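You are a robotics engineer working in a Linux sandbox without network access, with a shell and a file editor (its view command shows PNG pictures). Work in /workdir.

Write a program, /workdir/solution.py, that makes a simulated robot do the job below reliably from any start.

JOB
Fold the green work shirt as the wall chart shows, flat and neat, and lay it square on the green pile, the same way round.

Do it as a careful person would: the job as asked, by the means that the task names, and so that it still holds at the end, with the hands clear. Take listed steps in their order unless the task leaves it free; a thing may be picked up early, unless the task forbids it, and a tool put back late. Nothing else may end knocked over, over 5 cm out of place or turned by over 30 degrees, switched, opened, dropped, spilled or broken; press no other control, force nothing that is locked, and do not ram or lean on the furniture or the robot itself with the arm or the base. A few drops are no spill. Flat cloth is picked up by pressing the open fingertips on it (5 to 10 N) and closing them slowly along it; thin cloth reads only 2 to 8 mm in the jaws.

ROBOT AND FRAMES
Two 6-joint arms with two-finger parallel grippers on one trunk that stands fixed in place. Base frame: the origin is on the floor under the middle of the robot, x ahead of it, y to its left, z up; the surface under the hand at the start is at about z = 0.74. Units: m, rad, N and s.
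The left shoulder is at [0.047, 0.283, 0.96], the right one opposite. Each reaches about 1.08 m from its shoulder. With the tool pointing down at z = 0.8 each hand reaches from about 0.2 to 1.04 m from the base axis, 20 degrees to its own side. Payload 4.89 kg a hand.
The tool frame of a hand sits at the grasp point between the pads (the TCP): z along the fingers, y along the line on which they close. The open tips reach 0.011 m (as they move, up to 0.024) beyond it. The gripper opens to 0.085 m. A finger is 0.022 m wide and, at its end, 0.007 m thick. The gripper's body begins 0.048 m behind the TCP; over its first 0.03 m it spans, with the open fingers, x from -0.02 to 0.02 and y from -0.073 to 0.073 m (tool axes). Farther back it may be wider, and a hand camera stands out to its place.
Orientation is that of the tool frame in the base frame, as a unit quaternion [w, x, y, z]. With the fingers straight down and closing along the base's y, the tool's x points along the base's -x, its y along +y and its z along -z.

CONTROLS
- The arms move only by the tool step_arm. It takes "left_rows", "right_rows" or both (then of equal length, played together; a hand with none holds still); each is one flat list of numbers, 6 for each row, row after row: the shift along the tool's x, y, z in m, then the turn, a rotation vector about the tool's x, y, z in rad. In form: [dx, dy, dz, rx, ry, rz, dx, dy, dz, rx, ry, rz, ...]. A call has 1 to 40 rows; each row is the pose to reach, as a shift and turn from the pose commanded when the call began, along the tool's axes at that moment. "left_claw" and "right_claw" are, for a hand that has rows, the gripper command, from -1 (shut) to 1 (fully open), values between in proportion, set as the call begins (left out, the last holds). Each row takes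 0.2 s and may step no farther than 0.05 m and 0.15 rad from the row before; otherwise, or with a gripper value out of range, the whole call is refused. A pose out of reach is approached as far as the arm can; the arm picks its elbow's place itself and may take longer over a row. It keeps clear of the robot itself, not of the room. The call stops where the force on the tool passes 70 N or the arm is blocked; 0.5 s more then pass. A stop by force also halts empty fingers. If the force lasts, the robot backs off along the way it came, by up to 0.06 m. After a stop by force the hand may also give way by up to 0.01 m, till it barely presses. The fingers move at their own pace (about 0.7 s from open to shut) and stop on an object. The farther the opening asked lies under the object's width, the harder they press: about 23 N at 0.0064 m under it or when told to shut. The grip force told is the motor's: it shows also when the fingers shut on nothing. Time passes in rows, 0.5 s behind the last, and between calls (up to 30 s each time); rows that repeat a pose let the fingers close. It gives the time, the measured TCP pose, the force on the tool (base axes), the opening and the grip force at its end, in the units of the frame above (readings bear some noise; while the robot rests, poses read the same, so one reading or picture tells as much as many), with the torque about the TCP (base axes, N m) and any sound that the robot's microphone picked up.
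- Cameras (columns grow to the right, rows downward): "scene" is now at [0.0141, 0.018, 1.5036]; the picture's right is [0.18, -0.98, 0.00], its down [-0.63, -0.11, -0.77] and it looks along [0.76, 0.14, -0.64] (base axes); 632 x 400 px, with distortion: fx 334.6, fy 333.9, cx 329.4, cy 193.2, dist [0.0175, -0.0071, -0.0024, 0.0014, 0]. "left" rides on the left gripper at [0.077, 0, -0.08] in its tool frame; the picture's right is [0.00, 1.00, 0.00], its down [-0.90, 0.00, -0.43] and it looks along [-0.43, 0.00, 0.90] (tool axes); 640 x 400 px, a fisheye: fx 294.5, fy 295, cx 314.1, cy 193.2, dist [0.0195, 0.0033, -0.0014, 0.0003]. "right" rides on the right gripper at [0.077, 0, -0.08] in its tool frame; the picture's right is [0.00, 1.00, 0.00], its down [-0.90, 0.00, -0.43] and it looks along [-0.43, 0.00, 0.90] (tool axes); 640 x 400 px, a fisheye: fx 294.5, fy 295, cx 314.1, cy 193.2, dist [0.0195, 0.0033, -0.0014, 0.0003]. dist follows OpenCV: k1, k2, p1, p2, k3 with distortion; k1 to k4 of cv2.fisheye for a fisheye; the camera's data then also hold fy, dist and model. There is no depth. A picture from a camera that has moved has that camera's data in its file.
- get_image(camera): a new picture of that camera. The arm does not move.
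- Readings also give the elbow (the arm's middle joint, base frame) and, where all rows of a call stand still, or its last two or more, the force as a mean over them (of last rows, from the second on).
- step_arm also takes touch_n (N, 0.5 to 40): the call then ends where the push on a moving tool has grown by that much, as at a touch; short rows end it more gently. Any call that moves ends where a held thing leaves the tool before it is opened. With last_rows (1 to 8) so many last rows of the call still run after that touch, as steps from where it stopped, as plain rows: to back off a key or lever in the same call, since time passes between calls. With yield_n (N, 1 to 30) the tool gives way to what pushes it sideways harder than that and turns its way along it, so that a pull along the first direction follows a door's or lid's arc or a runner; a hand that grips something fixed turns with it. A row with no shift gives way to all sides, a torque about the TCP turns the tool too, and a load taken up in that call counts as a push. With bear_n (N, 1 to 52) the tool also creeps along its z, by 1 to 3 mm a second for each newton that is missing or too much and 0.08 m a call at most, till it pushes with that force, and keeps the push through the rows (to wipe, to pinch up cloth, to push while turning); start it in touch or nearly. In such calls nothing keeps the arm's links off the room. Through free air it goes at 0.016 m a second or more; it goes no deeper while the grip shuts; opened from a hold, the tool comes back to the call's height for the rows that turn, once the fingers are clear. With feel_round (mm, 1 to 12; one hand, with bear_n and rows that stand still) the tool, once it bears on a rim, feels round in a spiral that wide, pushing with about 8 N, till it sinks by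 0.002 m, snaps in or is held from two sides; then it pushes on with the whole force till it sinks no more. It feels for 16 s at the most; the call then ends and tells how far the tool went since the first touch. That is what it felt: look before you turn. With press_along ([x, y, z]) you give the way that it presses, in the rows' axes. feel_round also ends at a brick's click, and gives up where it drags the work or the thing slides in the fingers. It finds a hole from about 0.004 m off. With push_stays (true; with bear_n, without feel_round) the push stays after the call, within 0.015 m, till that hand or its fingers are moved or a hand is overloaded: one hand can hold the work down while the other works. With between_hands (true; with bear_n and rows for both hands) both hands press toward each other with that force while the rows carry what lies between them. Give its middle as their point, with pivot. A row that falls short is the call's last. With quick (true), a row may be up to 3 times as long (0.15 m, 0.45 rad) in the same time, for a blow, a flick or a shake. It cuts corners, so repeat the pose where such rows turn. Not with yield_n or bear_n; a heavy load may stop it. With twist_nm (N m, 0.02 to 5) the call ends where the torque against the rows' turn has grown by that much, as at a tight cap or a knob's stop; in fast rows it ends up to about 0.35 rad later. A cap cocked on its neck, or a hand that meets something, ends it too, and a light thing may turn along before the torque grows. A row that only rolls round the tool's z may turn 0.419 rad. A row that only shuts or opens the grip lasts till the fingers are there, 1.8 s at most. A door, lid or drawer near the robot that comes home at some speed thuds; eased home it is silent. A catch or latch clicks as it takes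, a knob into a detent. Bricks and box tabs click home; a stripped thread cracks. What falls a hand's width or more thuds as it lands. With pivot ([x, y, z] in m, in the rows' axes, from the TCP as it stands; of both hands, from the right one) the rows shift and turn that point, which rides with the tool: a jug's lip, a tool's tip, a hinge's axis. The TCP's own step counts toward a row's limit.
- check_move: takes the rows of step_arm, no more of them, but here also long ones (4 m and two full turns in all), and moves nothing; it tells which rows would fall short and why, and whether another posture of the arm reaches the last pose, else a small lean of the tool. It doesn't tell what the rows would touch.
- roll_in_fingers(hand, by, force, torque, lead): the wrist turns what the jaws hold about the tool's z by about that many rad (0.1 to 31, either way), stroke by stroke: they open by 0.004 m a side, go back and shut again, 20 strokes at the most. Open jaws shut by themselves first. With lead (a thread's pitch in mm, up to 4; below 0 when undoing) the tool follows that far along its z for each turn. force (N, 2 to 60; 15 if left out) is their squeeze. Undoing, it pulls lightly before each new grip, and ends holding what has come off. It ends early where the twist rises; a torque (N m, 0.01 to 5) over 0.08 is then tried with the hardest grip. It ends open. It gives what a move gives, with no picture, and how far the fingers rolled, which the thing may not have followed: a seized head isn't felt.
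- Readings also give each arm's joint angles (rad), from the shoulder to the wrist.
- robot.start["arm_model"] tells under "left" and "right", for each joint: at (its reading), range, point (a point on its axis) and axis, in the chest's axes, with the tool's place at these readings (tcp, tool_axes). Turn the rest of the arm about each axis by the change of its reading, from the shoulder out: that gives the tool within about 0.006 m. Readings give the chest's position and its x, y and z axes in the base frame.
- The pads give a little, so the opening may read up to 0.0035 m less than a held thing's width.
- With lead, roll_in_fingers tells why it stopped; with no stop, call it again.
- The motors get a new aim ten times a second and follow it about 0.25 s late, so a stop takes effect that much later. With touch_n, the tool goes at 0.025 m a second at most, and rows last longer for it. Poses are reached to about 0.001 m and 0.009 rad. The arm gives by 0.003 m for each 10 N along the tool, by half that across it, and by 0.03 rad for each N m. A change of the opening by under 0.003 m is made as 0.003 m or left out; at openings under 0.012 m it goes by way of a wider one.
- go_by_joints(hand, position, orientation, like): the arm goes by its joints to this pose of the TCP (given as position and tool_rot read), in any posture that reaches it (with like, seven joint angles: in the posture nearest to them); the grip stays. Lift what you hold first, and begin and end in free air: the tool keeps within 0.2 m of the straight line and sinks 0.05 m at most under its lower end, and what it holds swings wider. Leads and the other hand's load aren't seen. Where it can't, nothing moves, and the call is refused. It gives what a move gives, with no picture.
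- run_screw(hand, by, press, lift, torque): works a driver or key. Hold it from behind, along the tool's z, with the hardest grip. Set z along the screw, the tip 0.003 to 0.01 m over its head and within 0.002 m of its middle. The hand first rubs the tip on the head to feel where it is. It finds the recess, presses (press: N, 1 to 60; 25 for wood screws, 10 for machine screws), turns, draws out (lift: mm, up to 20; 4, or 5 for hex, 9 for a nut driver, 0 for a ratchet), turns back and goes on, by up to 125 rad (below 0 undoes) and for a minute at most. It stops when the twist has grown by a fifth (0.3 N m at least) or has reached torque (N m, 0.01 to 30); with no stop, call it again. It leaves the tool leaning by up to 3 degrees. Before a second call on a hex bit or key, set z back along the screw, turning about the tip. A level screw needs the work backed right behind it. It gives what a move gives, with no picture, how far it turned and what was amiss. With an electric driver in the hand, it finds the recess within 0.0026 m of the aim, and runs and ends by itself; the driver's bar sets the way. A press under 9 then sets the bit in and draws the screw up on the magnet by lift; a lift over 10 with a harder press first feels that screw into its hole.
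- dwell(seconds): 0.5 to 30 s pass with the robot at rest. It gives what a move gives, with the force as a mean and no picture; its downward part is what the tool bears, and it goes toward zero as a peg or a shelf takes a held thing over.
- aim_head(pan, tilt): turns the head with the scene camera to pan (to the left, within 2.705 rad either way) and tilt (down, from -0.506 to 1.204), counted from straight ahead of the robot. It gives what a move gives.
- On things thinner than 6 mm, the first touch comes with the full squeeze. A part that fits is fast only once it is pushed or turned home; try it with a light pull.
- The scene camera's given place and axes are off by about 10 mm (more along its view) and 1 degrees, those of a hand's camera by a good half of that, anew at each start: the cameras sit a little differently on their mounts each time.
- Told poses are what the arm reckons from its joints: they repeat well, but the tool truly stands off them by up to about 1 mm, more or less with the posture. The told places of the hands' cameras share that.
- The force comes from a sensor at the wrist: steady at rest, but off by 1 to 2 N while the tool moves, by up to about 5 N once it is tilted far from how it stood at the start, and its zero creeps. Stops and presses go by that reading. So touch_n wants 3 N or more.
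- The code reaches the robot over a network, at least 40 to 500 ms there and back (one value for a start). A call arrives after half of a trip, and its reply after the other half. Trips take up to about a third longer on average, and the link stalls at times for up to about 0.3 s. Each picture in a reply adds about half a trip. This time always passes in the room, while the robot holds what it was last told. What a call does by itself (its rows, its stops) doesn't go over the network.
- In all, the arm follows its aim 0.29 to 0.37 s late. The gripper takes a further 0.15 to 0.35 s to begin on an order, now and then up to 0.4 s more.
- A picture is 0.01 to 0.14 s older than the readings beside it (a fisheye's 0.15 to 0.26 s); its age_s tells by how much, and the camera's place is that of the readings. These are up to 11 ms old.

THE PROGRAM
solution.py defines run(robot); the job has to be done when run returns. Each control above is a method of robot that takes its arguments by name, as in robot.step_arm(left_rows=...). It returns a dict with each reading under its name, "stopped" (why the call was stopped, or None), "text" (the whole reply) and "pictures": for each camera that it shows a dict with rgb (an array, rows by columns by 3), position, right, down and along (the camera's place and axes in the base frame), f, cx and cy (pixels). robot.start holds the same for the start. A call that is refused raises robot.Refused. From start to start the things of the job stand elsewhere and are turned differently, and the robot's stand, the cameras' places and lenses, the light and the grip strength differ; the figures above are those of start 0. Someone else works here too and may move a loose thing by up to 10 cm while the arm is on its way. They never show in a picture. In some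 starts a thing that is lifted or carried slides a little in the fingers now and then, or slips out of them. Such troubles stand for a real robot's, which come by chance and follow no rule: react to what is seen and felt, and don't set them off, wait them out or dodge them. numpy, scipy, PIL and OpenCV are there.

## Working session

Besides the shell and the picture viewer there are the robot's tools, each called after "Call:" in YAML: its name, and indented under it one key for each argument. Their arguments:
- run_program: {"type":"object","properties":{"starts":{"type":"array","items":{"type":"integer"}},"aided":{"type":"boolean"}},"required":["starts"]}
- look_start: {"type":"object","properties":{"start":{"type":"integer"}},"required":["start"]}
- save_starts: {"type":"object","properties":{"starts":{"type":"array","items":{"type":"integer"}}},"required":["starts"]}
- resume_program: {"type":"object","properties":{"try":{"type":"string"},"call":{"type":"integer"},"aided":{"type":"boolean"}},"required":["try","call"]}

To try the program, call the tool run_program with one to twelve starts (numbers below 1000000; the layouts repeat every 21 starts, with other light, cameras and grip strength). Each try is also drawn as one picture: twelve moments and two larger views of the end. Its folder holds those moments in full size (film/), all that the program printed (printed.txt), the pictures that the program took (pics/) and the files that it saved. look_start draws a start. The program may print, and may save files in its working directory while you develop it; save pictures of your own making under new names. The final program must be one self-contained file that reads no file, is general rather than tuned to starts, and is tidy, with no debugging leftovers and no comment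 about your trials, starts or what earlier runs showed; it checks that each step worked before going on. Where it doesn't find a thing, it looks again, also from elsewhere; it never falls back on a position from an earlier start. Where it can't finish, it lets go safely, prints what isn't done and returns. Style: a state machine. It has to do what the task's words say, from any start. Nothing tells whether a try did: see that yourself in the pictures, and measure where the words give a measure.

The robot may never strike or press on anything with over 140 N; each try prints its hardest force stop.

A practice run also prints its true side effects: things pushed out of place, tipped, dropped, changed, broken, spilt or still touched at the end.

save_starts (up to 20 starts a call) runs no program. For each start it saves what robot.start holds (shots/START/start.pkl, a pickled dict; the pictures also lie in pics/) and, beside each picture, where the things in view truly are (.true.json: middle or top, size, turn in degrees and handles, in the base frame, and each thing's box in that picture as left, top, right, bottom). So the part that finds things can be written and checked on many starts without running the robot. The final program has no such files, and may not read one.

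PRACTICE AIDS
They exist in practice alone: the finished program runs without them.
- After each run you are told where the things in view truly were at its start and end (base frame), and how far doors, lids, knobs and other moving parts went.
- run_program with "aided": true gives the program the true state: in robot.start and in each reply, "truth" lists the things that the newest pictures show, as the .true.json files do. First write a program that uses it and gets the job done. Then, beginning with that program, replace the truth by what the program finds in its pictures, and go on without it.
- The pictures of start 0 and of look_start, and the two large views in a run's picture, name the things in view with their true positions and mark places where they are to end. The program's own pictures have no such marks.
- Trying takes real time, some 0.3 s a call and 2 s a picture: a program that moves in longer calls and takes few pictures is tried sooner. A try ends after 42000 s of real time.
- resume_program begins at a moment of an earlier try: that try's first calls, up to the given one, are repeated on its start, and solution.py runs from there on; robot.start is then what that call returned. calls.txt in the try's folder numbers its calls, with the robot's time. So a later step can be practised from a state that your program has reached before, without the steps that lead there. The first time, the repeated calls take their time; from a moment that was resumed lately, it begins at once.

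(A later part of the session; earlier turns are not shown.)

```bash
cd /workdir && awk '/^#[0-9]+ (take_shoulder|lay_face_down|smooth_first_side)/{p=1} /^#[0-9]+ (fold_second_side)/{p=0} p' runs/021_start93/log.txt | sed "s/'name': 'green work shirt', //; s/'corners.*'top_z/'top_z/" | cut -c1-260; echo; awk '/^#[0-9]+ (lay_face_down)/{p=1} /^#[0-9]+ (smooth_first_side)/{p=0} p' runs/021_start85/log.txt | sed "s/'name': 'green work shirt', //; s/'corners.*'top_z/'top_z/" | cut -c1-260
```

```text
#32 take_shoulder step_arm rows=7 {'quick': True, 'right_claw': 0.0588235294117645} t=60.6 wall=3582 stopped=None
     right [0.4589, -0.406, 1.0758] F [-0.7, -0.2, -0.1] w 0.0455
     T {'centre': [0.587, -0.263, 0.741], 'top_z': 0.894, 'own_corners': [[0.289, -0.028, 0.883], [0.331, -0.34, 0.545], [0.706, -0.551, 0.741], [0.709, -0.056, 0.745]], 'lies_open': 0.69, 'neck': [0.877, -0.301, 0.742]}
#33 take_shoulder step_arm rows=6 {'quick': True, 'right_claw': 0.0588235294117645} t=62.6 wall=3699 stopped=None
     right [0.7605, -0.2413, 1.1826] F [-0.1, 0.0, 0.1] w 0.0455
     T {'centre': [0.587, -0.263, 0.741], 'top_z': 0.894, 'own_corners': [[0.288, -0.028, 0.883], [0.337, -0.338, 0.543], [0.706, -0.551, 0.741], [0.709, -0.056, 0.745]], 'lies_open': 0.68, 'neck': [0.877, -0.301, 0.742]}
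#34 take_shoulder get_image rows=0 {'camera': 'right'} t=None wall=3710 stopped=None
     T {'centre': [0.587, -0.263, 0.741], 'top_z': 0.894, 'own_corners': [[0.288, -0.029, 0.883], [0.337, -0.338, 0.542], [0.706, -0.551, 0.741], [0.709, -0.056, 0.745]], 'lies_open': 0.68, 'neck': [0.877, -0.301, 0.742]}
     pinch {'right': ([0.847, -0.157, 0.743], 3.1)}
#35 take_shoulder step_arm rows=7 {'quick': True, 'right_claw': 0.0588235294117645} t=65.2 wall=3874 stopped=None
     right [0.847, -0.1568, 0.7643] F [-1.5, -0.6, 3.6] w 0.0455
     T {'centre': [0.587, -0.263, 0.74], 'top_z': 0.894, 'own_corners': [[0.288, -0.029, 0.883], [0.337, -0.338, 0.543], [0.706, -0.551, 0.741], [0.709, -0.056, 0.745]], 'lies_open': 0.69, 'neck': [0.877, -0.301, 0.742]}
#36 take_shoulder step_arm rows=3 {'bear_n': 6.5} t=66.6 wall=3968 stopped=None
     right [0.8471, -0.1568, 0.764] F [-2.2, -0.6, 6.5] w 0.0455
     T {'centre': [0.587, -0.263, 0.74], 'top_z': 0.894, 'own_corners': [[0.288, -0.029, 0.883], [0.337, -0.338, 0.543], [0.706, -0.551, 0.741], [0.709, -0.056, 0.745]], 'lies_open': 0.69, 'neck': [0.877, -0.301, 0.742]}
#37 take_shoulder step_arm rows=6 {'bear_n': 6.5, 'right_claw': -1.0} t=69.4 wall=4178 stopped=None
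     right [0.8481, -0.1569, 0.7667] F [-0.9, -0.7, 7.9] w 0.0044
     T {'centre': [0.588, -0.259, 0.74], 'top_z': 0.894, 'own_corners': [[0.288, -0.029, 0.883], [0.334, -0.34, 0.544], [0.706, -0.551, 0.741], [0.712, -0.058, 0.744]], 'lies_open': 0.69, 'neck': [0.879, -0.286, 0.742]}
===== lay_face_down 69.4
#38 lay_face_down step_arm rows=8 {'quick': True, 'left_claw': -1.0, 'right_claw': -1.0} t=72.3 wall=4353 stopped=None
     left [0.4875, 0.0065, 1.2745] F [-0.3, -0.2, -0.4] w 0.0033
     right [0.8615, -0.3814, 1.2179] F [-0.5, 0.2, -1.3] w 0.0041
     T {'centre': [0.71, -0.221, 0.987], 'top_z': 1.265, 'own_corners': [[0.476, 0.018, 1.254], [0.443, -0.003, 0.807], [0.802, -0.402, 0.749], [0.866, -0.297, 1.0]], 'lies_open': 0.17, 'neck': [0.907, -0.415, 1.067]}
#39 lay_face_down step_arm rows=8 {'quick': True, 'left_claw': -1.0, 'right_claw': -1.0} t=74.7 wall=4507 stopped=None
     left [0.8062, -0.0153, 1.3676] F [0.7, -1.0, -2.5] w 0.0033
     right [0.8081, -0.5843, 1.3167] F [0.0, 0.7, -1.6] w 0.0041
     T {'centre': [0.822, -0.351, 1.092], 'top_z': 1.365, 'own_corners': [[0.821, -0.01, 1.348], [0.813, -0.004, 0.914], [0.8, -0.548, 0.8], [0.879, -0.516, 1.106]], 'lies_open': 0.16, 'neck': [0.826, -0.63, 1.166]}
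#40 lay_face_down step_arm rows=5 {'touch_n': 3.0, 'left_claw': -1.0, 'right_claw': -1.0} t=77.9 wall=4697 stopped=stopped in row 5 (left hand): the force on the tool changed by as much as was asked; the commanded pose now lies on the row's line, as far along 
     left [0.8062, 0.0342, 1.3719] F [0.3, -3.2, -3.4] w 0.0033
     right [0.8079, -0.6341, 1.3116] F [-0.1, 1.9, -1.4] w 0.0041
     T {'centre': [0.818, -0.353, 1.124], 'top_z': 1.37, 'own_corners': [[0.821, 0.04, 1.352], [0.816, -0.01, 0.919], [0.796, -0.525, 0.805], [0.847, -0.482, 1.141]], 'lies_open': 0.1, 'neck': [0.817, -0.664, 1.155]}
     stretch 0.6519
#41 lay_face_down step_arm rows=4 {'left_claw': -1.0, 'quick': True, 'right_claw': -1.0} t=79.8 wall=4807 stopped=None
     left [0.9464, 0.004, 1.3306] F [1.4, -2.4, -3.7] w 0.0033
     right [1.02, -0.6432, 1.2802] F [0.1, 1.6, -2.1] w 0.0041
     T {'centre': [1.032, -0.374, 1.093], 'top_z': 1.334, 'own_corners': [[0.967, 0.009, 1.317], [1.024, -0.03, 0.886], [1.093, -0.55, 0.782], [1.054, -0.502, 1.114]], 'lies_open': 0.18, 'neck': [1.044, -0.68, 1.136]}
#42 lay_face_down step_arm rows=11 {'left_claw': -1.0, 'quick': True, 'right_claw': -1.0} t=82.8 wall=5008 stopped=None
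     left [0.6935, -0.0052, 1.0272] F [0.2, -0.7, -0.6] w 0.0033
     right [0.6948, -0.6463, 0.9757] F [-0.2, 0.7, 0.0] w 0.0041
     T {'centre': [0.77, -0.378, 0.822], 'top_z': 1.018, 'own_corners': [[0.695, 0.01, 1.006], [0.908, -0.032, 0.742], [0.953, -0.559, 0.741], [0.744, -0.511, 0.791]], 'lies_open': 0.5, 'neck': [0.707, -0.682, 0.824]}
#43 lay_face_down step_arm rows=10 {'quick': True, 'left_claw': -1.0, 'right_claw': -1.0} t=85.6 wall=5142 stopped=None
     left [0.5951, -0.0059, 0.7815] F [-1.7, -0.8, 0.4] w 0.0033
     right [0.5199, -0.6462, 0.7856] F [0.3, 0.6, 0.0] w 0.0041
     T {'centre': [0.697, -0.383, 0.746], 'top_z': 0.799, 'own_corners': [[0.584, 0.01, 0.764], [0.908, -0.044, 0.742], [0.943, -0.566, 0.741], [0.689, -0.519, 0.752]], 'lies_open': 0.74, 'neck': [0.628, -0.663, 0.769]}
===== smooth_first_side 85.6
#44 smooth_first_side step_arm rows=11 {'quick': True, 'left_claw': 0.0588235294117645} t=89.2 wall=5378 stopped=None
     left [0.6162, -0.0937, 1.184] F [-0.2, 0.0, -0.3] w 0.0455
     T {'centre': [0.696, -0.383, 0.746], 'top_z': 0.798, 'own_corners': [[0.591, -0.002, 0.754], [0.908, -0.044, 0.742], [0.943, -0.566, 0.741], [0.689, -0.519, 0.752]], 'lies_open': 0.75, 'neck': [0.628, -0.663, 0.769]}
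#45 smooth_first_side get_image rows=0 {'camera': 'left'} t=None wall=5389 stopped=None
     pinch {'left': ([0.536, -0.035, 0.744], -1.6)}
#46 smooth_first_side step_arm rows=7 {'quick': True, 'left_claw': 0.0588235294117645} t=91.7 wall=5559 stopped=None
     left [0.5369, -0.0344, 0.7659] F [0.3, 0.9, 7.2] w 0.0459
     T {'centre': [0.696, -0.383, 0.746], 'top_z': 0.798, 'own_corners': [[0.593, -0.005, 0.748], [0.908, -0.044, 0.742], [0.943, -0.566, 0.741], [0.689, -0.519, 0.752]], 'lies_open': 0.74, 'neck': [0.628, -0.663, 0.769]}
#47 smooth_first_side step_arm rows=6 {'bear_n': 6.5, 'left_claw': -1.0} t=93.9 wall=5738 stopped=None
     left [0.5364, -0.0349, 0.7692] F [-1.2, -0.1, 7.6] w 0.0037
     T {'centre': [0.693, -0.384, 0.746], 'top_z': 0.799, 'own_corners': [[0.572, -0.004, 0.749], [0.9, -0.042, 0.742], [0.943, -0.566, 0.741], [0.688, -0.52, 0.752]], 'lies_open': 0.75, 'neck': [0.627, -0.663, 0.769]}
#48 smooth_first_side step_arm rows=9 {'left_claw': -1.0, 'right_claw': -1.0} t=96.6 wall=5928 stopped=None
     left [0.7254, -0.034, 1.0002] F [-0.1, -0.6, -0.1] w 0.0037
     right [0.7273, -0.6457, 1.0035] F [-0.3, 0.7, -0.2] w 0.0041
     T {'centre': [0.766, -0.384, 0.831], 'top_z': 0.996, 'own_corners': [[0.739, 0.003, 0.944], [0.9, -0.042, 0.742], [0.943, -0.566, 0.741], [0.734, -0.534, 0.796]], 'lies_open': 0.42, 'neck': [0.702, -0.667, 0.853]}
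#49 smooth_first_side step_arm rows=8 {'left_claw': -1.0, 'right_claw': -1.0} t=99.0 wall=6105 stopped=None
     left [0.4887, -0.0344, 0.7803] F [0.9, -0.1, -1.0] w 0.0037
     right [0.4888, -0.6455, 0.7831] F [0.2, 0.8, -0.2] w 0.0041
     T {'centre': [0.68, -0.383, 0.746], 'top_z': 0.807, 'own_corners': [[0.534, 0.002, 0.753], [0.884, -0.038, 0.742], [0.941, -0.565, 0.741], [0.683, -0.534, 0.757]], 'lies_open': 0.76, 'neck': [0.618, -0.664, 0.767]}
===== fold_second_side 99.0

#37 lay_face_down step_arm rows=9 {'quick': True, 'left_claw': -1.0, 'right_claw': -1.0} t=65.5 wall=3988 stopped=None
     left [0.4644, 0.0224, 1.2759] F [0.2, -0.2, -1.0] w 0.0034
     right [0.8, -0.2658, 1.219] F [-1.1, -1.1, -1.6] w 0.0034
     T {'centre': [0.659, -0.146, 0.989], 'top_z': 1.274, 'own_corners': [[0.45, 0.04, 1.246], [0.518, 0.034, 0.847], [0.727, -0.313, 0.749], [0.832, -0.212, 1.014]], 'lies_open': 0.17, 'neck': [0.841, -0.317, 1.067]}
#38 lay_face_down step_arm rows=8 {'quick': True, 'left_claw': -1.0, 'right_claw': -1.0} t=67.9 wall=4157 stopped=None
     left [0.763, -0.015, 1.3698] F [0.8, -1.1, -1.3] w 0.0034
     right [0.7649, -0.489, 1.3181] F [-1.6, -1.2, -1.8] w 0.0034
     T {'centre': [0.772, -0.289, 1.095], 'top_z': 1.377, 'own_corners': [[0.782, -0.007, 1.339], [0.806, -0.012, 0.951], [0.771, -0.472, 0.795], [0.824, -0.462, 1.117]], 'lies_open': 0.16, 'neck': [0.777, -0.543, 1.166]}
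#39 lay_face_down step_arm rows=5 {'touch_n': 3.0, 'left_claw': -1.0, 'right_claw': -1.0} t=72.4 wall=4424 stopped=stopped in row 4 (left hand): the force on the tool changed by as much as was asked; the commanded pose now lies on the row's line, as far along 
     left [0.7635, 0.069, 1.3802] F [1.4, -2.4, -1.4] w 0.0034
     right [0.7651, -0.5742, 1.3072] F [-1.7, 0.4, -0.8] w 0.0034
     T {'centre': [0.771, -0.287, 1.135], 'top_z': 1.386, 'own_corners': [[0.783, 0.077, 1.349], [0.776, 0.076, 0.958], [0.758, -0.437, 0.802], [0.8, -0.433, 1.145]], 'lies_open': 0.09, 'neck': [0.773, -0.595, 1.143]}
#40 lay_face_down step_arm rows=5 {'touch_n': 3.0, 'left_claw': -1.0, 'right_claw': -1.0} t=73.7 wall=4503 stopped=stopped in row 3 (left hand): the force on the tool changed by as much as was asked; the commanded pose now lies on the row's line, as far along 
     left [0.7641, 0.0747, 1.38] F [0.6, -3.9, -1.6] w 0.0034
     right [0.7652, -0.5784, 1.3073] F [-1.9, 1.3, -0.3] w 0.0034
     T {'centre': [0.771, -0.288, 1.138], 'top_z': 1.385, 'own_corners': [[0.783, 0.083, 1.349], [0.777, 0.069, 0.958], [0.757, -0.434, 0.805], [0.799, -0.432, 1.15]], 'lies_open': 0.09, 'neck': [0.773, -0.597, 1.143]}
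     stretch 0.6384
#41 lay_face_down step_arm rows=4 {'quick': True, 'left_claw': -1.0, 'right_claw': -1.0} t=76.2 wall=4670 stopped=None
     left [0.9659, 0.0521, 1.3305] F [1.7, -1.4, -2.6] w 0.0034
     right [0.9771, -0.5801, 1.2865] F [-3.3, -1.5, -1.8] w 0.0034
     T {'centre': [0.973, -0.308, 1.103], 'top_z': 1.34, 'own_corners': [[0.997, 0.06, 1.311], [0.974, 0.045, 0.914], [0.933, -0.477, 0.781], [1.011, -0.457, 1.12]], 'lies_open': 0.15, 'neck': [0.987, -0.616, 1.13]}
#42 lay_face_down step_arm rows=11 {'quick': True, 'left_claw': -1.0, 'right_claw': -1.0} t=80.2 wall=4954 stopped=None
     left [0.6497, 0.0421, 1.0278] F [0.1, -0.4, -0.8] w 0.003
     right [0.6501, -0.584, 0.9752] F [-0.3, 0.0, 0.0] w 0.003
     T {'centre': [0.709, -0.312, 0.827], 'top_z': 1.025, 'own_corners': [[0.653, 0.064, 0.997], [0.797, 0.047, 0.742], [0.974, -0.481, 0.742], [0.678, -0.464, 0.794]], 'lies_open': 0.45, 'neck': [0.655, -0.616, 0.812]}
#43 lay_face_down step_arm rows=10 {'quick': True, 'left_claw': -1.0, 'right_claw': -1.0} t=83.0 wall=5088 stopped=None
     left [0.5493, 0.0422, 0.7818] F [-1.4, 1.3, 0.0] w 0.003
     right [0.4755, -0.5835, 0.7851] F [0.1, -1.2, 0.7] w 0.003
     T {'centre': [0.639, -0.315, 0.746], 'top_z': 0.783, 'own_corners': [[0.535, 0.063, 0.753], [0.797, 0.047, 0.742], [0.956, -0.494, 0.743], [0.639, -0.466, 0.754]], 'lies_open': 0.72, 'neck': [0.595, -0.612, 0.76]}
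===== smooth_first_side 83.0
```

```bash
cd /workdir/dev && cat endkin.py; sed -n 1,12p edit21.py; cat mkdebug.py; cat ../src/variants.py; cat ../sim/four.sh; ls ../sim
```

```text
"""kinematics of the end phase with ideal perception in all layouts"""
import sys,os,pickle
G={}; exec(''.join(open('/workdir/src/'+f).read() for f in('s1_geom.py','s2_vision.py','s3_motion.py','s4_states.py')),G); globals().update(G)
L={0:(.34,.43,(.68,-.424),-5),1:(.39,.08,(.748,-.757),-4),2:(.29,.08,(.565,-.752),13),3:(.29,.38,(.585,-.416),-10),4:(.24,.43,(.566,-.399),-10),5:(.19,.38,(.464,-.38),0),6:(.34,.33,(.657,-.50),-10),7:(.24,.48,(.503,-.384),-1),8:(.19,.38,(.566,-.456),-7),9:(.44,.03,(.771,-.797),3),10:(.19,.38,(.56,-.416),20),11:(.39,.18,(.731,-.606),14),12:(.29,.18,(.611,-.627),-2),13:(.29,.38,(.559,-.472),7),14:(.24,.33,(.462,-.44),-1),15:(.29,.38,(.667,-.446),-4),16:(.34,.33,(.626,-.529),11),17:(.19,.38,(.484,-.481),8),18:(.34,.43,(.599,-.332),-1),19:(.34,.33,(.685,-.51),11),20:(.24,.33,(.597,-.516),7)}
class Bot:
    class Refused(Exception): pass
    start={h+k:v for h,y in((LEFT,.24),(RIGHT,-.2)) for k,v in(('_position',vec(.5,y,1.1)),('_tool_rot',[0,0,1,0]),('_gripper_width',.005),('_wrist_force',[0,0,5.]))}
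    start['time']=0
G['Eyes']=lambda r:None
def trial(n,shift=(0,0),dyaw=0,verbose=False,why=False,pw=.275,pa=0):
    xf,yp,pc,yaw=L[n]; job=Job(Bot); room=job.room; arms=job.arms
    room.front,room.back,room.wall,room.left,room.tall=xf,xf+.79,yp-1.034,yp+.004,yp+.175
    a=np.radians(yaw+dyaw); pc=vec(*pc)+shift; room.pile=Box(pc,a,.36,.286,Print(pc-.027*heading(a),.034,a)); W={}; now=['']; rows=[0]
    def play(track,opening=None,**feel):
        for i in range(len(next(iter(track.values())))):
            rows[0]+=1; old={h:(arms.position[h],arms.yaw[h],arms.lean[h]) for h in HANDS}
            for t in(.5,1):
                B={}; w=W.setdefault(now[0],dict(apart=9,clear=9,stretch=0,near=9,side=0,roll=0))
                for h in HANDS:
                    p,y,l=[o+(q-o)*t for o,q in zip(old[h],track[h][i])] if h in track else old[h]
                    b,st,sw,ro=[x[0] for x in arm_shape(h,p,tool_frame(y,l)[None])]; B[h]=b
                    ro+=2*np.pi*np.round((angle_of(p-arm_base(h))-y-ro)/(2*np.pi))
                    c=room.clearance(b[2:-1])-BALL_RADII[2:-1]
                    if why and c.min()<-.005: print(now[0],h,c.argmin()+2,b[c.argmin()+2].round(2),c.min().round(3),p.round(2),round(y,2),l.round(2))
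                    w['clear']=min(w['clear'],(room.clearance(b[2:-1])-BALL_RADII[2:-1]).min()); w['stretch']=max(w['stretch'],st); w['near']=min(w['near'],st); w['side']=max(w['side'],abs(sw)); w['roll']=max(w['roll'],abs(ro))
                D=np.linalg.norm(B[LEFT][:,None]-B[RIGHT],axis=2)-BALL_RADII[:,None]-BALL_RADII; w['apart']=min(w['apart'],D.min())
            for h in track: arms.position[h],arms.yaw[h],arms.lean[h]=track[h][i]
            if verbose: print(now[0],{h:(arms.position[h].round(2).tolist(),round(arms.yaw[h],2),arms.lean[h].round(2).tolist()) for h in HANDS},round(D.min(),3),np.unravel_index(D.argmin(),D.shape))
    arms.play=play; arms.read_pose=lambda *a,**k:None; arms.measured=lambda h:(arms.position[h],arms.frame(h))
    class Flat:
        def __init__(s,origin,w): s.o,s.w=origin,w
        def profile(s,*a): return np.array([(t,s.w) for t in np.arange(.03,.45,.01)])
        def edge(s,o,al,*a): return o,al
        def tip(s,score,reach=0):
            P=np.array([s.o,s.o+[s.w,0.012]]); return P[np.argmax(score(P))],None
    end=job.side_hold(.62)[1]; origin=vec(end[0]-.025,end[1]+.31-.002); up=vec(0,-1.); across=vec(1.,0); out=[]
    job.shirt_at=origin+.33*up+.13*across
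    def inspect():
        arms.move([{hand: vantage(hand, job.shirt_at + [0.0, 0.17 * SIDE[hand]], -SIDE[hand]*QUARTER) for hand in HANDS}]); now[0]='hem'
        return Flat(origin,.255)
    job.inspect=inspect; job.measure_from_hem=lambda s:(origin,up,across); now[0]='pre'
    job.fold_hem_up(); mid=job.shirt_at.copy(); drag=mid[1]-(origin[1]-.485)
    def pop():
        job.look_at_pile(); p=room.pile
        return Print(p.gear.middle-.025*p.along,.05,p.gear.spin),None
    job.print_on_pile=pop
    def look(t,i=0.):
        stop={hand: vantage(hand, vec(*target), -SIDE[hand]*i) for hand,target in t.items()}
        if any(h in arms.shut or arms.height(h)<.15 for h in stop): arms.let_go(list(stop),[stop])
        else: arms.half_turns.update(dict.fromkeys(stop,0.)); arms.move([stop])
    job.look=look
    try:
        for _ in range(6):
            now[0]='measure'; look({LEFT:mid+[0,.12],RIGHT:(mid+[0,-.25]+room.pile.middle)/2},QUARTER); job.packet=Box(mid,-QUARTER+pa,.36,pw)
            if job.lack_of_room()>.025: now[0]='room'; out.append('room%.2f'%job.lack_of_room()); job.make_room(); mid=job.shirt_at; look({LEFT:mid+[0,.12],RIGHT:(mid+[0,-.25]+room.pile.middle)/2},QUARTER)
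            elif norm(job.shift_into_reach())>.025: now[0]='fetch'; out.append('fetch%s'%job.shift_into_reach().round(2)); job.fetch_pile()
            else: break
        out.append('gap%.2f'%(mid[1]-.18-room.right()))
        job.fold_to_shoulders=.353
        now[0]='turn'; job.turn_over(); now[0]='draw'; job.draw_collar(); now[0]='pat'; job.smooth_chest(); now[0]='check'; job.look_at_pile()
        while job.pile_is_away(): now[0]='back'; job.slide_pile(job.pile_home-room.pile.middle,.5); job.look_at_pile()
    except Unlike as e: out.append('UNLIKE '+now[0]+' '+str(e))
    bad=[f'{s}:{k}={v:.3f}' for s,w in W.items() for k,v in w.items() if dict(apart=v<.012,clear=v<-.001,stretch=v>.807,near=v<.19,side=v>.89,roll=v>3.0)[k]]
    print(n,'drag%.2f'%drag,*out,'rows',rows[0],'turn apart %.3f'%W['turn']['apart'],'|',*bad,flush=True)
if __name__=='__main__':
    o=eval(sys.argv[2]) if len(sys.argv)>2 else {}
    for n in eval(sys.argv[1]): trial(n,**o)
def sub(f,*pairs):
    s=open(f).read()
    for a,b in pairs:
        assert s.count(a)==1,(f,a,s.count(a))
        s=s.replace(a,b)
    open(f,'w').write(s)
sub('src/s1_geom.py',
('''PRINT_AT, COLLAR_AT = 0.479, 0.665
''','''PRINT_AT, COLLAR_AT, PRINT_TO_NECK = 0.479, 0.665, 0.2
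'''))
sub('src/s2_vision.py',
('''        self.views, self.grid, self.mask, self.points = views, grid, mask, grid[mask].astype(float)
"""mkdebug.py [run state[:k] key=value ...]: debug build; with a run, one that resumes at the k-th entry of a state."""
import pickle,sys,ast,os
G={}; exec(open('/workdir/src/variants.py').read(),G)
import json,glob
def heap(n):
    for f in sorted(glob.glob(f'/workdir/shots/{n%21}/pics/*true.json')):
        d=json.load(open(f)); d=d if isinstance(d,list) else d.get('things',d)
        for t in d:
            if t['name']=='green work shirt': return tuple(t['centre'][:2])
V={heap(n):v for n,v in G['V'].items()}
assert len(V)==len(G['V'])
res=None; C=G['COMMON']
if len(sys.argv)>2:
    name,_,k=sys.argv[2].partition(':')
    res=[r for r in (eval(l,{"array":lambda x:("__arr__",x)}) for l in open(f'/workdir/runs/{sys.argv[1]}/states.txt')) if r[1]==name][int(k or 0)]
    print('resume',sys.argv[1],'call',res[0])
    for a in sys.argv[3:]:
        k,v=a.split('=',1)
        try: C[k]=eval(v,{})
        except Exception: C[k]=v
STATES='survey take_heap take_any take_packet take_tail pinch_tail lay_diagonal take_collar hand_over take_hem lay_half_folded take_second_corner hang_by_hem swap_hands take_shoulder lay_face_down smooth_first_side fold_second_side fold_hem_up measure_packet make_room fetch_pile turn_over draw_collar smooth_chest check return_pile clear_up'.split()+G.get('MORE',[])
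d=open('/workdir/src/s9_debug.py').read().replace('exec(_VARIANTS)',f"VARIANTS = {V!r}\nCOMMON = {C!r}\nRESUME = {res!r}\nSTATES = {STATES!r}")
d=d.replace('exec(_EXTRA)',open('/workdir/src/extra.py').read())
open('/workdir/solution.py','w').write(open('/workdir/built.py').read()+d); print('starts',list(G['V']))
COMMON=dict(LAX=('width','one side in','first side','on top','on the pile','shoulders do'),END_ON=('check','measure_packet','fold_hem_up','fold_second_side','smooth_first_side'),STOP_AT=340,UNTIL=('take_any','take_tail'),BEGIN=None,SCAN=True,CLOSE=(),FORCE=None,SEE=())
V={}
#!/bin/bash
# four.sh "a,b" "c,d" args...
a=$1; b=$2; shift; shift
(python go.py $a "$@" > /tmp/o1 2>&1 & python go.py $b "$@" > /tmp/o2 2>&1; wait); cat /tmp/o1 /tmp/o2 | grep -v '^ *[0-9.]* [a-z_]* $\|^room\|0.52[0-9] {\|^Not done' | cut -c1-220
cloth.py
dbg.py
ends.py
four.sh
go.py
jit.py
kern.py
var.py
world.py
x0.py
x1.py
x2.py
x3.py
x4.py
x5.py
```

```bash
cd /workdir; wc -l src/*.py; cat src/s1_geom.py
```

```text
    0 src/extra.py
  168 src/s1_geom.py
  365 src/s2_vision.py
  284 src/s3_motion.py
  680 src/s4_states.py
  223 src/s9_debug.py
    2 src/variants.py
 1722 total
"""Fold the green work shirt as the wall chart shows and lay it square on the green pile."""
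import itertools

import cv2
import numpy as np
from scipy.optimize import least_squares
from scipy.spatial.transform import Rotation

LEFT, RIGHT = 'left', 'right'
HANDS = (LEFT, RIGHT)
SIDE = {LEFT: 1.0, RIGHT: -1.0}
OTHER = {LEFT: RIGHT, RIGHT: LEFT}
TABLE = 0.74

# The shirt, measured from its hem and its middle line, and its folded size.
PRINT_AT, COLLAR_AT, PRINT_TO_NECK = 0.479, 0.665, 0.2
FOLDED_WIDTH, FOLDED_LENGTH, COLLAR_TO_FOLD = 0.286, 0.36, 0.077


class Trouble(Exception):
    """A move or a grip did not come out as it should."""


class Missed(Trouble):
    """A pinch caught too little of the cloth."""


class Unlike(Exception):
    """The shirt does not lie as the next step needs it."""


def expect(condition, otherwise):
    if not condition:
        raise Unlike(otherwise)


# ---------------------------------------------------------------- geometry

def vec(*values):
    return np.array(values, float)


def norm(v):
    return float(np.linalg.norm(v))


def unit(v):
    return np.asarray(v, float) / (norm(v) + 1e-12)


def heading(angle):
    return vec(np.cos(angle), np.sin(angle))


def angle_of(v):
    return float(np.arctan2(v[1], v[0]))


def left_of(v):
    return vec(-v[1], v[0])


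def wrap(angle, period=2 * np.pi):
    return (angle + period / 2) % period - period / 2


def above(xy, height):
    """The point that lies a given height over a place on the table."""
    return vec(xy[0], xy[1], TABLE + height)


def turn(rotation_vector):
    return Rotation.from_rotvec(rotation_vector).as_matrix()


def turn_between(a, b):
    return Rotation.from_matrix(a.T @ b).as_rotvec()


def tool_frame(yaw, lean=(0.0, 0.0)):
    """Fingers down, turned by yaw, then leant so that they point along the level vector lean (rad)."""
    lean = np.asarray(lean, float)
    axis = np.stack([lean[..., 1], -lean[..., 0], 0 * lean[..., 0]], -1)
    c, s = np.cos(yaw), np.sin(yaw)
    return turn(axis) @ np.array([[-c, -s, 0], [-s, c, 0], [0, 0, -1]])


# ---------------------------------------------------------------- the arms

UPPER_ARM, FOREARM, WRIST, TOOL, WRIST_OFFSET = 0.425, 0.392, 0.100, 0.242, 0.134
FINGERTIP = 0.023
STRETCH = 0.806
BALL_RADII = vec(0.075, 0.075, 0.06, 0.06, 0.065, 0.065, 0.05, 0.045, 0.045, 0.05, 0.05, 0.05, 0.05,
                 0.05, 0.045, 0.042, 0.04, 0.024, 0.024, 0.027, 0.012)
HUB_BALL = 12


def arm_base(hand):
    return vec(0.06, 0.42 * SIDE[hand], 0.96)


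def span(hand, point):
    """Level distance of a point from the arm's base."""
    return norm(np.asarray(point)[:2] - arm_base(hand)[:2])


def farthest_x(hand, y, radius):
    """The largest x at this y that lies within a radius of the arm's base."""
    base = arm_base(hand)
    return base[0] + np.sqrt(max(radius ** 2 - (y - base[1]) ** 2, 0.0))


def arm_shape(hand, tip, frames):
    """For several tool frames at one fingertip place: balls that cover the arm, its stretch and two wrist angles."""
    s, base, up = SIDE[hand], arm_base(hand), vec(0, 0, 1)
    x, y, z = frames[:, :, 0], frames[:, :, 1], frames[:, :, 2]
    position = tip - FINGERTIP * z
    hub = position - TOOL * z
    w = hub - base
    r = np.sqrt(np.maximum(w[:, 0] ** 2 + w[:, 1] ** 2 - WRIST_OFFSET ** 2, 1e-6))
    azimuth = np.arctan2(w[:, 1], w[:, 0]) + s * np.arctan2(WRIST_OFFSET, r)
    out = np.stack([np.cos(azimuth), np.sin(azimuth), 0 * r], 1)
    inner = s * np.stack([out[:, 1], -out[:, 0], 0 * r], 1)
    pitch = np.arctan2((z * out).sum(1), -z[:, 2])
    link = out * np.cos(pitch)[:, None] + up * np.sin(pitch)[:, None]
    a, b = r - WRIST * np.cos(pitch), w[:, 2] - WRIST * np.sin(pitch)
    stretch = np.hypot(a, b)
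    bend = np.arccos(np.clip((stretch ** 2 - UPPER_ARM ** 2 - FOREARM ** 2) / (2 * UPPER_ARM * FOREARM), -1, 1))
    lift = np.arctan2(a, b) - np.arctan2(FOREARM * np.sin(bend), UPPER_ARM + FOREARM * np.cos(bend))
    elbow = base + UPPER_ARM * (out * np.sin(lift)[:, None] + up * np.cos(lift)[:, None])
    knuckle = hub - WRIST * link
    wrist = knuckle - WRIST_OFFSET * inner
    sideways = (z * inner).sum(1)
    roll = np.arctan2(-(x * np.cross(z, link)).sum(1), -(x * link).sum(1))
    balls = [base + 0 * inner] + [base + 0.137 * inner + t * (elbow - base) for t in (0, 0.3, 0.65, 1)]
    balls += [elbow + t * (wrist - elbow) for t in (0, 0.25, 0.5, 0.75, 1)]
    balls += [(wrist + knuckle) / 2, knuckle, hub - 0.02 * z, hub + 0.04 * z]
    balls += [position - d * z for d in (0.15, 0.11, 0.075)]
    balls += [position - 0.055 * z + d * y for d in (-0.04, 0.04)]
    balls += [position + 0.085 * x - 0.09 * z, position - 0.01 * z]
    return np.stack(balls, 1), stretch, sideways, roll


class Room:
    """The table's edges, the walls and the strip that is free to work on."""

    def __init__(self):
        self.front, self.back, self.wall = 0.0, 2.0, -2.0
        self.left, self.tall, self.pile = 2.0, 2.0, None

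    def right(self):
        return float(self.pile.corners()[:, 1].max())

    def ground(self, point, margin=0.035):
        """Height over the table of what lies at or close to a place."""
        return self.pile.gear.height if self.pile.covers(point[:2], margin) else 0.0

    def clearance(self, points):
        """Distance of points from the table, what stands on it, the walls and the robot's own stand."""
        x, y, z = points[..., 0], points[..., 1], points[..., 2]
        floor = TABLE + 0.025 * (y > self.left - 0.02)
        if self.pile:
            floor = floor + self.pile.gear.height * self.pile.covers(points[..., :2], 0.02)
        sign = np.stack([self.tall - y, self.front + 0.4 - x, z - TABLE - 0.23])
        stand = np.stack([x - 0.17, z - 0.8])
        return np.min([z - floor, self.back - x, y - self.wall, np.hypot(x, y) - 0.1,
                       np.linalg.norm(np.maximum(sign, 0), axis=0),
                       np.linalg.norm(np.maximum(stand, 0), axis=0)], axis=0)
```

```bash
cd /workdir; cat src/s3_motion.py
```

```text
# ---------------------------------------------------------------- motion

PINCH_OPENING, FULL_OPENING = 0.045, 0.085
TIP_TRAVEL = 0.013
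PINCH_FORCE, PAT_FORCE, RUB = 6.5, 10.0, 0.0012
CLOTH_STIFFNESS = 150.0
MOST_ROWS = 11
LEANS = np.array([(0.0, 0.0)] + [size * heading(a) for size in np.arange(0.12, 1.5, 0.12)
                                 for a in np.linspace(0, 2 * np.pi, 8 + 2 * int(size * 14), endpoint=False)])


class Aim:
    """Where the fingertips go, the hand's yaw, the lean wished for, and whether it must be kept along the jaws."""

    def __init__(self, position, yaw, lean=(0.0, 0.0), level=False):
        self.position, self.yaw, self.lean, self.level = np.asarray(position, float), yaw, vec(*lean), level

    def turned(self, angle):
        return Aim(self.position, self.yaw + angle, self.lean, self.level)

    def shifted(self, x, y, z):
        return Aim(self.position + [x, y, z], self.yaw, self.lean, self.level)


def as_stops(paths):
    return [dict(zip(paths, aims)) for aims in zip(*paths.values())]


class Arms:
    """Plans and plays the moves of both arms, clear of the room and of each other.

    A stop is a dict with an Aim for each hand that moves. While a hand holds cloth, the half turns
    chosen at its pinch are added to the yaw of its aims.
    """

    def __init__(self, robot, room):
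        self.robot, self.room, self.state = robot, room, dict(robot.start)
        self.position, self.lean = {}, {}
        self.yaw, self.half_turns = dict.fromkeys(HANDS, 0.0), dict.fromkeys(HANDS, 0.0)
        self.shut, self.strokes, self.misses = set(), {}, 0
        for hand in HANDS:
            self.read_pose(hand, with_turn=True)

    def measured(self, hand):
        w, x, y, z = self.state[hand + '_tool_rot']
        frame = Rotation.from_quat([x, y, z, w]).as_matrix()
        return self.state[hand + '_position'] + FINGERTIP * frame[:, 2], frame

    def read_pose(self, hand, with_turn=False):
        self.position[hand], frame = self.measured(hand)
        if with_turn:
            lean = self.lean[hand] = unit(frame[:2, 2]) * np.arccos(np.clip(-frame[2, 2], -1, 1))
            self.yaw[hand] += wrap(angle_of(-(turn([-lean[1], lean[0], 0]) @ frame)[:, 0]) - self.yaw[hand])

    def frame(self, hand):
        return tool_frame(self.yaw[hand], self.lean[hand])

    def place(self, hand):
        return self.position[hand][:2]

    def height(self, hand):
        return self.position[hand][2] - TABLE

    def here(self, hand):
        return Aim(self.position[hand], self.yaw[hand] - self.half_turns[hand], self.lean[hand])

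    def row(self, hand, shift):
        """A pose for a track: the hand as it is, moved by a level shift."""
        return self.position[hand] + np.r_[shift, 0.0], self.yaw[hand], self.lean[hand]

    def width(self, hand):
        return self.state[hand + '_gripper_width']

    def holds(self, hand):
        return hand in self.shut and 0.0006 < self.width(hand) < 0.03

    def balls(self, hand):
        return arm_shape(hand, self.position[hand], self.frame(hand)[None])[0][0]

    def best_lean(self, hand, aim, others=None, previous=None):
        """The lean that suits an aim best: (lean, the arm's balls, shortfall in m, cost)."""
        if aim.level:
            closing = left_of(heading(aim.yaw))
            leans = np.arange(-1.0, 1.01, 0.05)[:, None] * heading(aim.yaw) + (aim.lean @ closing) * closing
        else:
            leans = np.vstack([LEANS, aim.lean])
        balls, stretch, sideways, roll = arm_shape(hand, aim.position, tool_frame(aim.yaw, leans))
        gap = (self.room.clearance(balls[:, 2:-1]) - BALL_RADII[2:-1]).min(1)
        roll += 2 * np.pi * np.round((angle_of(aim.position - arm_base(hand)) - aim.yaw - roll) / (2 * np.pi))
        short = np.maximum(stretch - STRETCH, 0) * 3 + np.maximum(0.19 - stretch, 0) + np.maximum(-gap, 0)
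        short += np.maximum(0.17 - np.linalg.norm(balls[:, HUB_BALL, :2] - arm_base(hand)[:2], axis=1), 0)
        short += 0.2 * np.maximum(abs(sideways) - 0.88, 0) + 0.1 * np.maximum(abs(roll) - 2.98, 0)
        crowding = np.maximum(0.015 - gap, 0)
        if others is not None:
            squares = (balls ** 2).sum(2)[:, :, None] + (others ** 2).sum(1) - 2 * balls @ others.T
            apart = (np.sqrt(np.maximum(squares, 0)) - BALL_RADII[:, None] - BALL_RADII).min((1, 2))
            short += np.maximum(0.015 - apart, 0)
            crowding += 0.5 * np.maximum(0.05 - apart, 0)
        cost = 200 * short + 12 * crowding + 8 * np.maximum(stretch - 0.78, 0) + ((leans - aim.lean) ** 2).sum(1)
        if previous is not None:
            cost += 0.3 * ((leans - previous) ** 2).sum(1)
        best = np.argmin(cost)
        return leans[best], balls[best], short[best], cost[best]

    def settle(self, stop, previous=None):
        """Leans for the hands at one stop: (leans, shortfall, cost)."""
        balls = {hand: None if hand in stop else self.balls(hand) for hand in HANDS}
        found = {}
        for hand in (list(stop) * 2)[:2 * len(stop) - 1]:
            found[hand] = self.best_lean(hand, stop[hand], balls[OTHER[hand]], previous and previous[hand])
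            balls[hand] = found[hand][1]
        return ({hand: f[0] for hand, f in found.items()},
                sum(f[2] for f in found.values()), sum(f[3] for f in found.values()))

    def choose_half_turns(self, stops):
        """Half a turn makes no difference to a pinch: (cost, shortfall at the pinch, half turns that suit best)."""
        choices, weights = [], vec(4.0, *[1.0] * (len(stops) - 1))
        for hand, first in stops[0].items():
            scored = []
            for extra in np.pi * np.arange(-3, 4):
                if abs(first.yaw + extra - angle_of(first.position - arm_base(hand))) < 3.3:
                    cost = weights @ [self.best_lean(hand, stop[hand].turned(extra))[3] for stop in stops]
                    scored.append((cost + 0.04 * abs(first.yaw + extra - self.yaw[hand]), extra))
            choices.append(sorted(scored)[:2])
        results = []
        for choice in itertools.product(*choices):
            extras = {**self.half_turns, **{hand: extra for hand, (_, extra) in zip(stops[0], choice)}}
            settled = [self.settle({hand: aim.turned(extras[hand]) for hand, aim in stop.items()}) for stop in stops]
            turning = sum(abs(aim.yaw + extras[hand] - self.yaw[hand]) for hand, aim in stops[0].items())
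            results.append((weights @ [s[2] for s in settled] + 0.04 * turning, settled[0][1], extras))
        return min(results, key=lambda result: result[0])

    def move(self, stops, speed=0.5, wait=0, rest=0, opening=None):
        """Take the hands through the stops together, with still rows before (wait) and after (rest).

        The way is played in short calls, so that the grips are checked often.
        """
        hands = list(stops[0])
        track = {hand: [(self.position[hand], self.yaw[hand], self.lean[hand])] * (1 + wait) for hand in hands}
        for stop in stops:
            stop = {hand: stop[hand].turned(self.half_turns[hand]) for hand in hands}
            begin = {hand: track[hand][-1] for hand in hands}
            legs = int(np.ceil(max(max(norm(stop[hand].position - begin[hand][0]) / 0.2,
                                       abs(stop[hand].yaw - begin[hand][1]), 0.01) for hand in hands)))
            for leg in range(1, legs + 1):
                t = leg / legs
                now = {hand: Aim(begin[hand][0] * (1 - t) + aim.position * t, begin[hand][1] * (1 - t) + aim.yaw * t,
                                 aim.lean * t, aim.level and leg == legs) for hand, aim in stop.items()}
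                last = {hand: track[hand][-1] for hand in hands}
                leans = self.settle(now, {hand: last[hand][2] for hand in hands})[0]
                ends = {hand: (now[hand].position, now[hand].yaw, leans[hand]) for hand in hands}
                rows = max(max(norm(ends[hand][0] - last[hand][0]) / (0.2 * speed),
                               np.hypot(ends[hand][1] - last[hand][1], norm(ends[hand][2] - last[hand][2])) / 0.33)
                           for hand in hands)
                rows = max(1, int(np.ceil(rows - 0.03)))
                for hand in hands:
                    track[hand] += [tuple(a + (b - a) * row / rows for a, b in zip(last[hand], ends[hand]))
                                    for row in range(1, rows + 1)]
        track = {hand: track[hand][1:] + track[hand][-1:] * rest for hand in hands}
        count = len(track[hands[0]])
        for part in np.array_split(range(count), np.ceil(count / MOST_ROWS)):
            self.play({hand: [poses[row] for row in part] for hand, poses in track.items()}, opening)
        for hand in hands:
            short = norm(self.measured(hand)[0] - self.position[hand]) > 0.025
            if rest or short:
                self.read_pose(hand, with_turn=short)
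            if short:
                raise Trouble(f'the {hand} hand fell short of its aim')

    def play(self, track, opening=None, **feel):
        """One call: rows for a track of poses. With a stop by feel, the hands must not turn in it."""
        call = dict(feel)
        for hand, poses in track.items():
            start = self.frame(hand)
            origin = self.position[hand] - FINGERTIP * start[:, 2]
            frames = [tool_frame(yaw, lean) for _, yaw, lean in poses]
            rows = np.array([np.r_[start.T @ (pose[0] - FINGERTIP * frame[:, 2] - origin), turn_between(start, frame)]
                             for pose, frame in zip(poses, frames)])
            steps = np.diff(np.vstack([np.zeros(6), rows]), axis=0).reshape(-1, 2, 3)
            if (np.linalg.norm(steps, axis=2) > [0.049, 0.148]).any():
                call['quick'] = True
            call[hand + '_rows'] = rows.ravel().tolist()
            if hand in self.shut:
                call[hand + '_claw'] = -1.0
            elif opening:
                call[hand + '_claw'] = float(np.clip(opening / 0.0425 - 1, -1, 1))
        self.state.update(self.robot.step_arm(**call))
        trouble = None if feel else self.state['stopped']
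        if trouble and 'left the tool' in trouble and not self.shut:
            for hand in track:
                self.read_pose(hand, with_turn=True)
            return self.move([{hand: Aim(*poses[-1]).turned(-self.half_turns[hand]) for hand, poses in track.items()}],
                             0.3, opening=opening)
        for hand, poses in track.items():
            self.position[hand], self.yaw[hand], self.lean[hand] = poses[-1]
            if feel or trouble:
                self.read_pose(hand, with_turn=bool(trouble))
        empty = [hand for hand in self.shut if not self.holds(hand) and not ('bear_n' in feel and hand in track)]
        if empty or trouble:
            raise Trouble(f'the {empty[0]} hand is empty' if empty else trouble)

    def within_reach(self, hand, aim):
        """The aim, turned a little if the hand cannot reach it as it is."""
        for twist in (0.0, 0.2, -0.2, 0.4, -0.4):
            if min(self.best_lean(hand, aim.turned(twist + extra))[2] for extra in np.pi * np.arange(-2, 3)) < 0.005:
                return aim.turned(twist)
        return aim

    def set_down(self, spots, later=(), opening=PINCH_OPENING):
        """Press the open fingertips on the cloth at these aims; later are the stops to come."""
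        _, short, half_turns = self.choose_half_turns([spots, *later])
        if short > 0.02:
            raise Unlike('the cloth is out of reach')
        self.half_turns = half_turns
        shorter = TIP_TRAVEL * (opening / FULL_OPENING) ** 2
        self.move([{hand: aim.shifted(0, 0, rise - shorter) for hand, aim in spots.items()}
                   for rise in (0.115, 0.035, 0.01, 0.0)], speed=0.55, opening=opening)
        for _ in range(3):
            if min(self.state[hand + '_wrist_force'][2] for hand in spots) < 4.0:
                self.press(spots, PINCH_FORCE, 3)

    def pinch(self, spots, later=(), opening=PINCH_OPENING):
        """Set the fingertips down and shut them on the cloth, rubbing it a little meanwhile."""
        self.set_down({hand: self.within_reach(hand, aim) for hand, aim in spots.items()}, later, opening)
        self.shut.update(spots)
        for rubs in (max(3, round(opening / 0.017)), 3, 3):
            if max(map(self.width, spots)) > 0.014:
                self.play({hand: [self.row(hand, rub * heading(self.yaw[hand])) for rub in (RUB, 0.0) * rubs]
                           for hand in spots}, bear_n=PINCH_FORCE)
        for hand in spots:
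            if not 0.0018 < self.width(hand) < 0.03:
                self.misses += 1
                raise Missed(f'the {hand} hand did not catch the cloth')
        self.misses = 0

    def press(self, hands, force, rows=1, shift=(0.0, 0.0)):
        """Bear on what lies under the fingertips, and slide it by a shift."""
        self.play({hand: [self.row(hand, vec(*shift) * row / rows) for row in range(1, rows + 1)] for hand in hands},
                  bear_n=force)

    def pat(self, stops):
        """At each of these stops the open fingertips press the cloth flat."""
        self.half_turns = self.choose_half_turns(stops[:1])[2]
        for stop in stops:
            self.move(as_stops({hand: [self.here(hand).shifted(0, 0, 0.04), aim.shifted(0, 0, 0.04), aim]
                                for hand, aim in stop.items()}), 0.25, opening=PINCH_OPENING)
            self.press(stop, PAT_FORCE)

    def plan_stroke(self, *steps):
        """How both hands smooth the cloth as they let go: each step is a shift and the share of their lean left."""
        self.strokes = dict.fromkeys(HANDS, steps)

    def let_go(self, hands, then=()):
        """Open these hands, make the planned stroke or else draw back, lift them and go on to further stops."""
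        self.shut.difference_update(hands)
        self.half_turns.update(dict.fromkeys(hands, 0.0))
        stops = as_stops({hand: [Aim(self.position[hand] + shift, self.yaw[hand], self.lean[hand] * share)
                                 for shift, share in self.strokes.pop(hand, [(-0.03 * self.frame(hand)[:, 2], 1.0)])]
                          for hand in hands})
        line = self.place(LEFT) - self.place(RIGHT)
        apart = unit(line) * np.clip(0.16 - norm(line) / 2, 0.0, 0.08)
        self.move([*stops, {hand: aim.shifted(*(SIDE[hand] * apart), 0.09) for hand, aim in stops[-1].items()}, *then],
                  wait=3, rest=2 * bool(then), opening=PINCH_OPENING)

    def tension(self):
        """The pull between the hands (N) and their distance."""
        line = self.position[LEFT] - self.position[RIGHT]
        forces = vec(*self.state['right_wrist_force']) - self.state['left_wrist_force']
        return float(forces @ unit(line)) / 2, norm(line)

    def stretch(self, most):
        """Part the hands till the cloth between them is taut; gives the distance at which it barely is."""
        for _ in range(3):
            pull, distance = self.tension()
            if pull > 2.0 or distance > most - 0.004:
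                break
            way = unit(self.position[LEFT] - self.position[RIGHT])
            steps = np.linspace(0, (most - distance) / 2, 6)[1:]
            self.play({hand: [(self.position[hand] + SIDE[hand] * step * way, self.yaw[hand], self.lean[hand])
                              for step in steps] for hand in HANDS}, touch_n=3.0)
        pull, distance = self.tension()
        return distance - max(pull - 1.2, 0.0) / CLOTH_STIFFNESS
```

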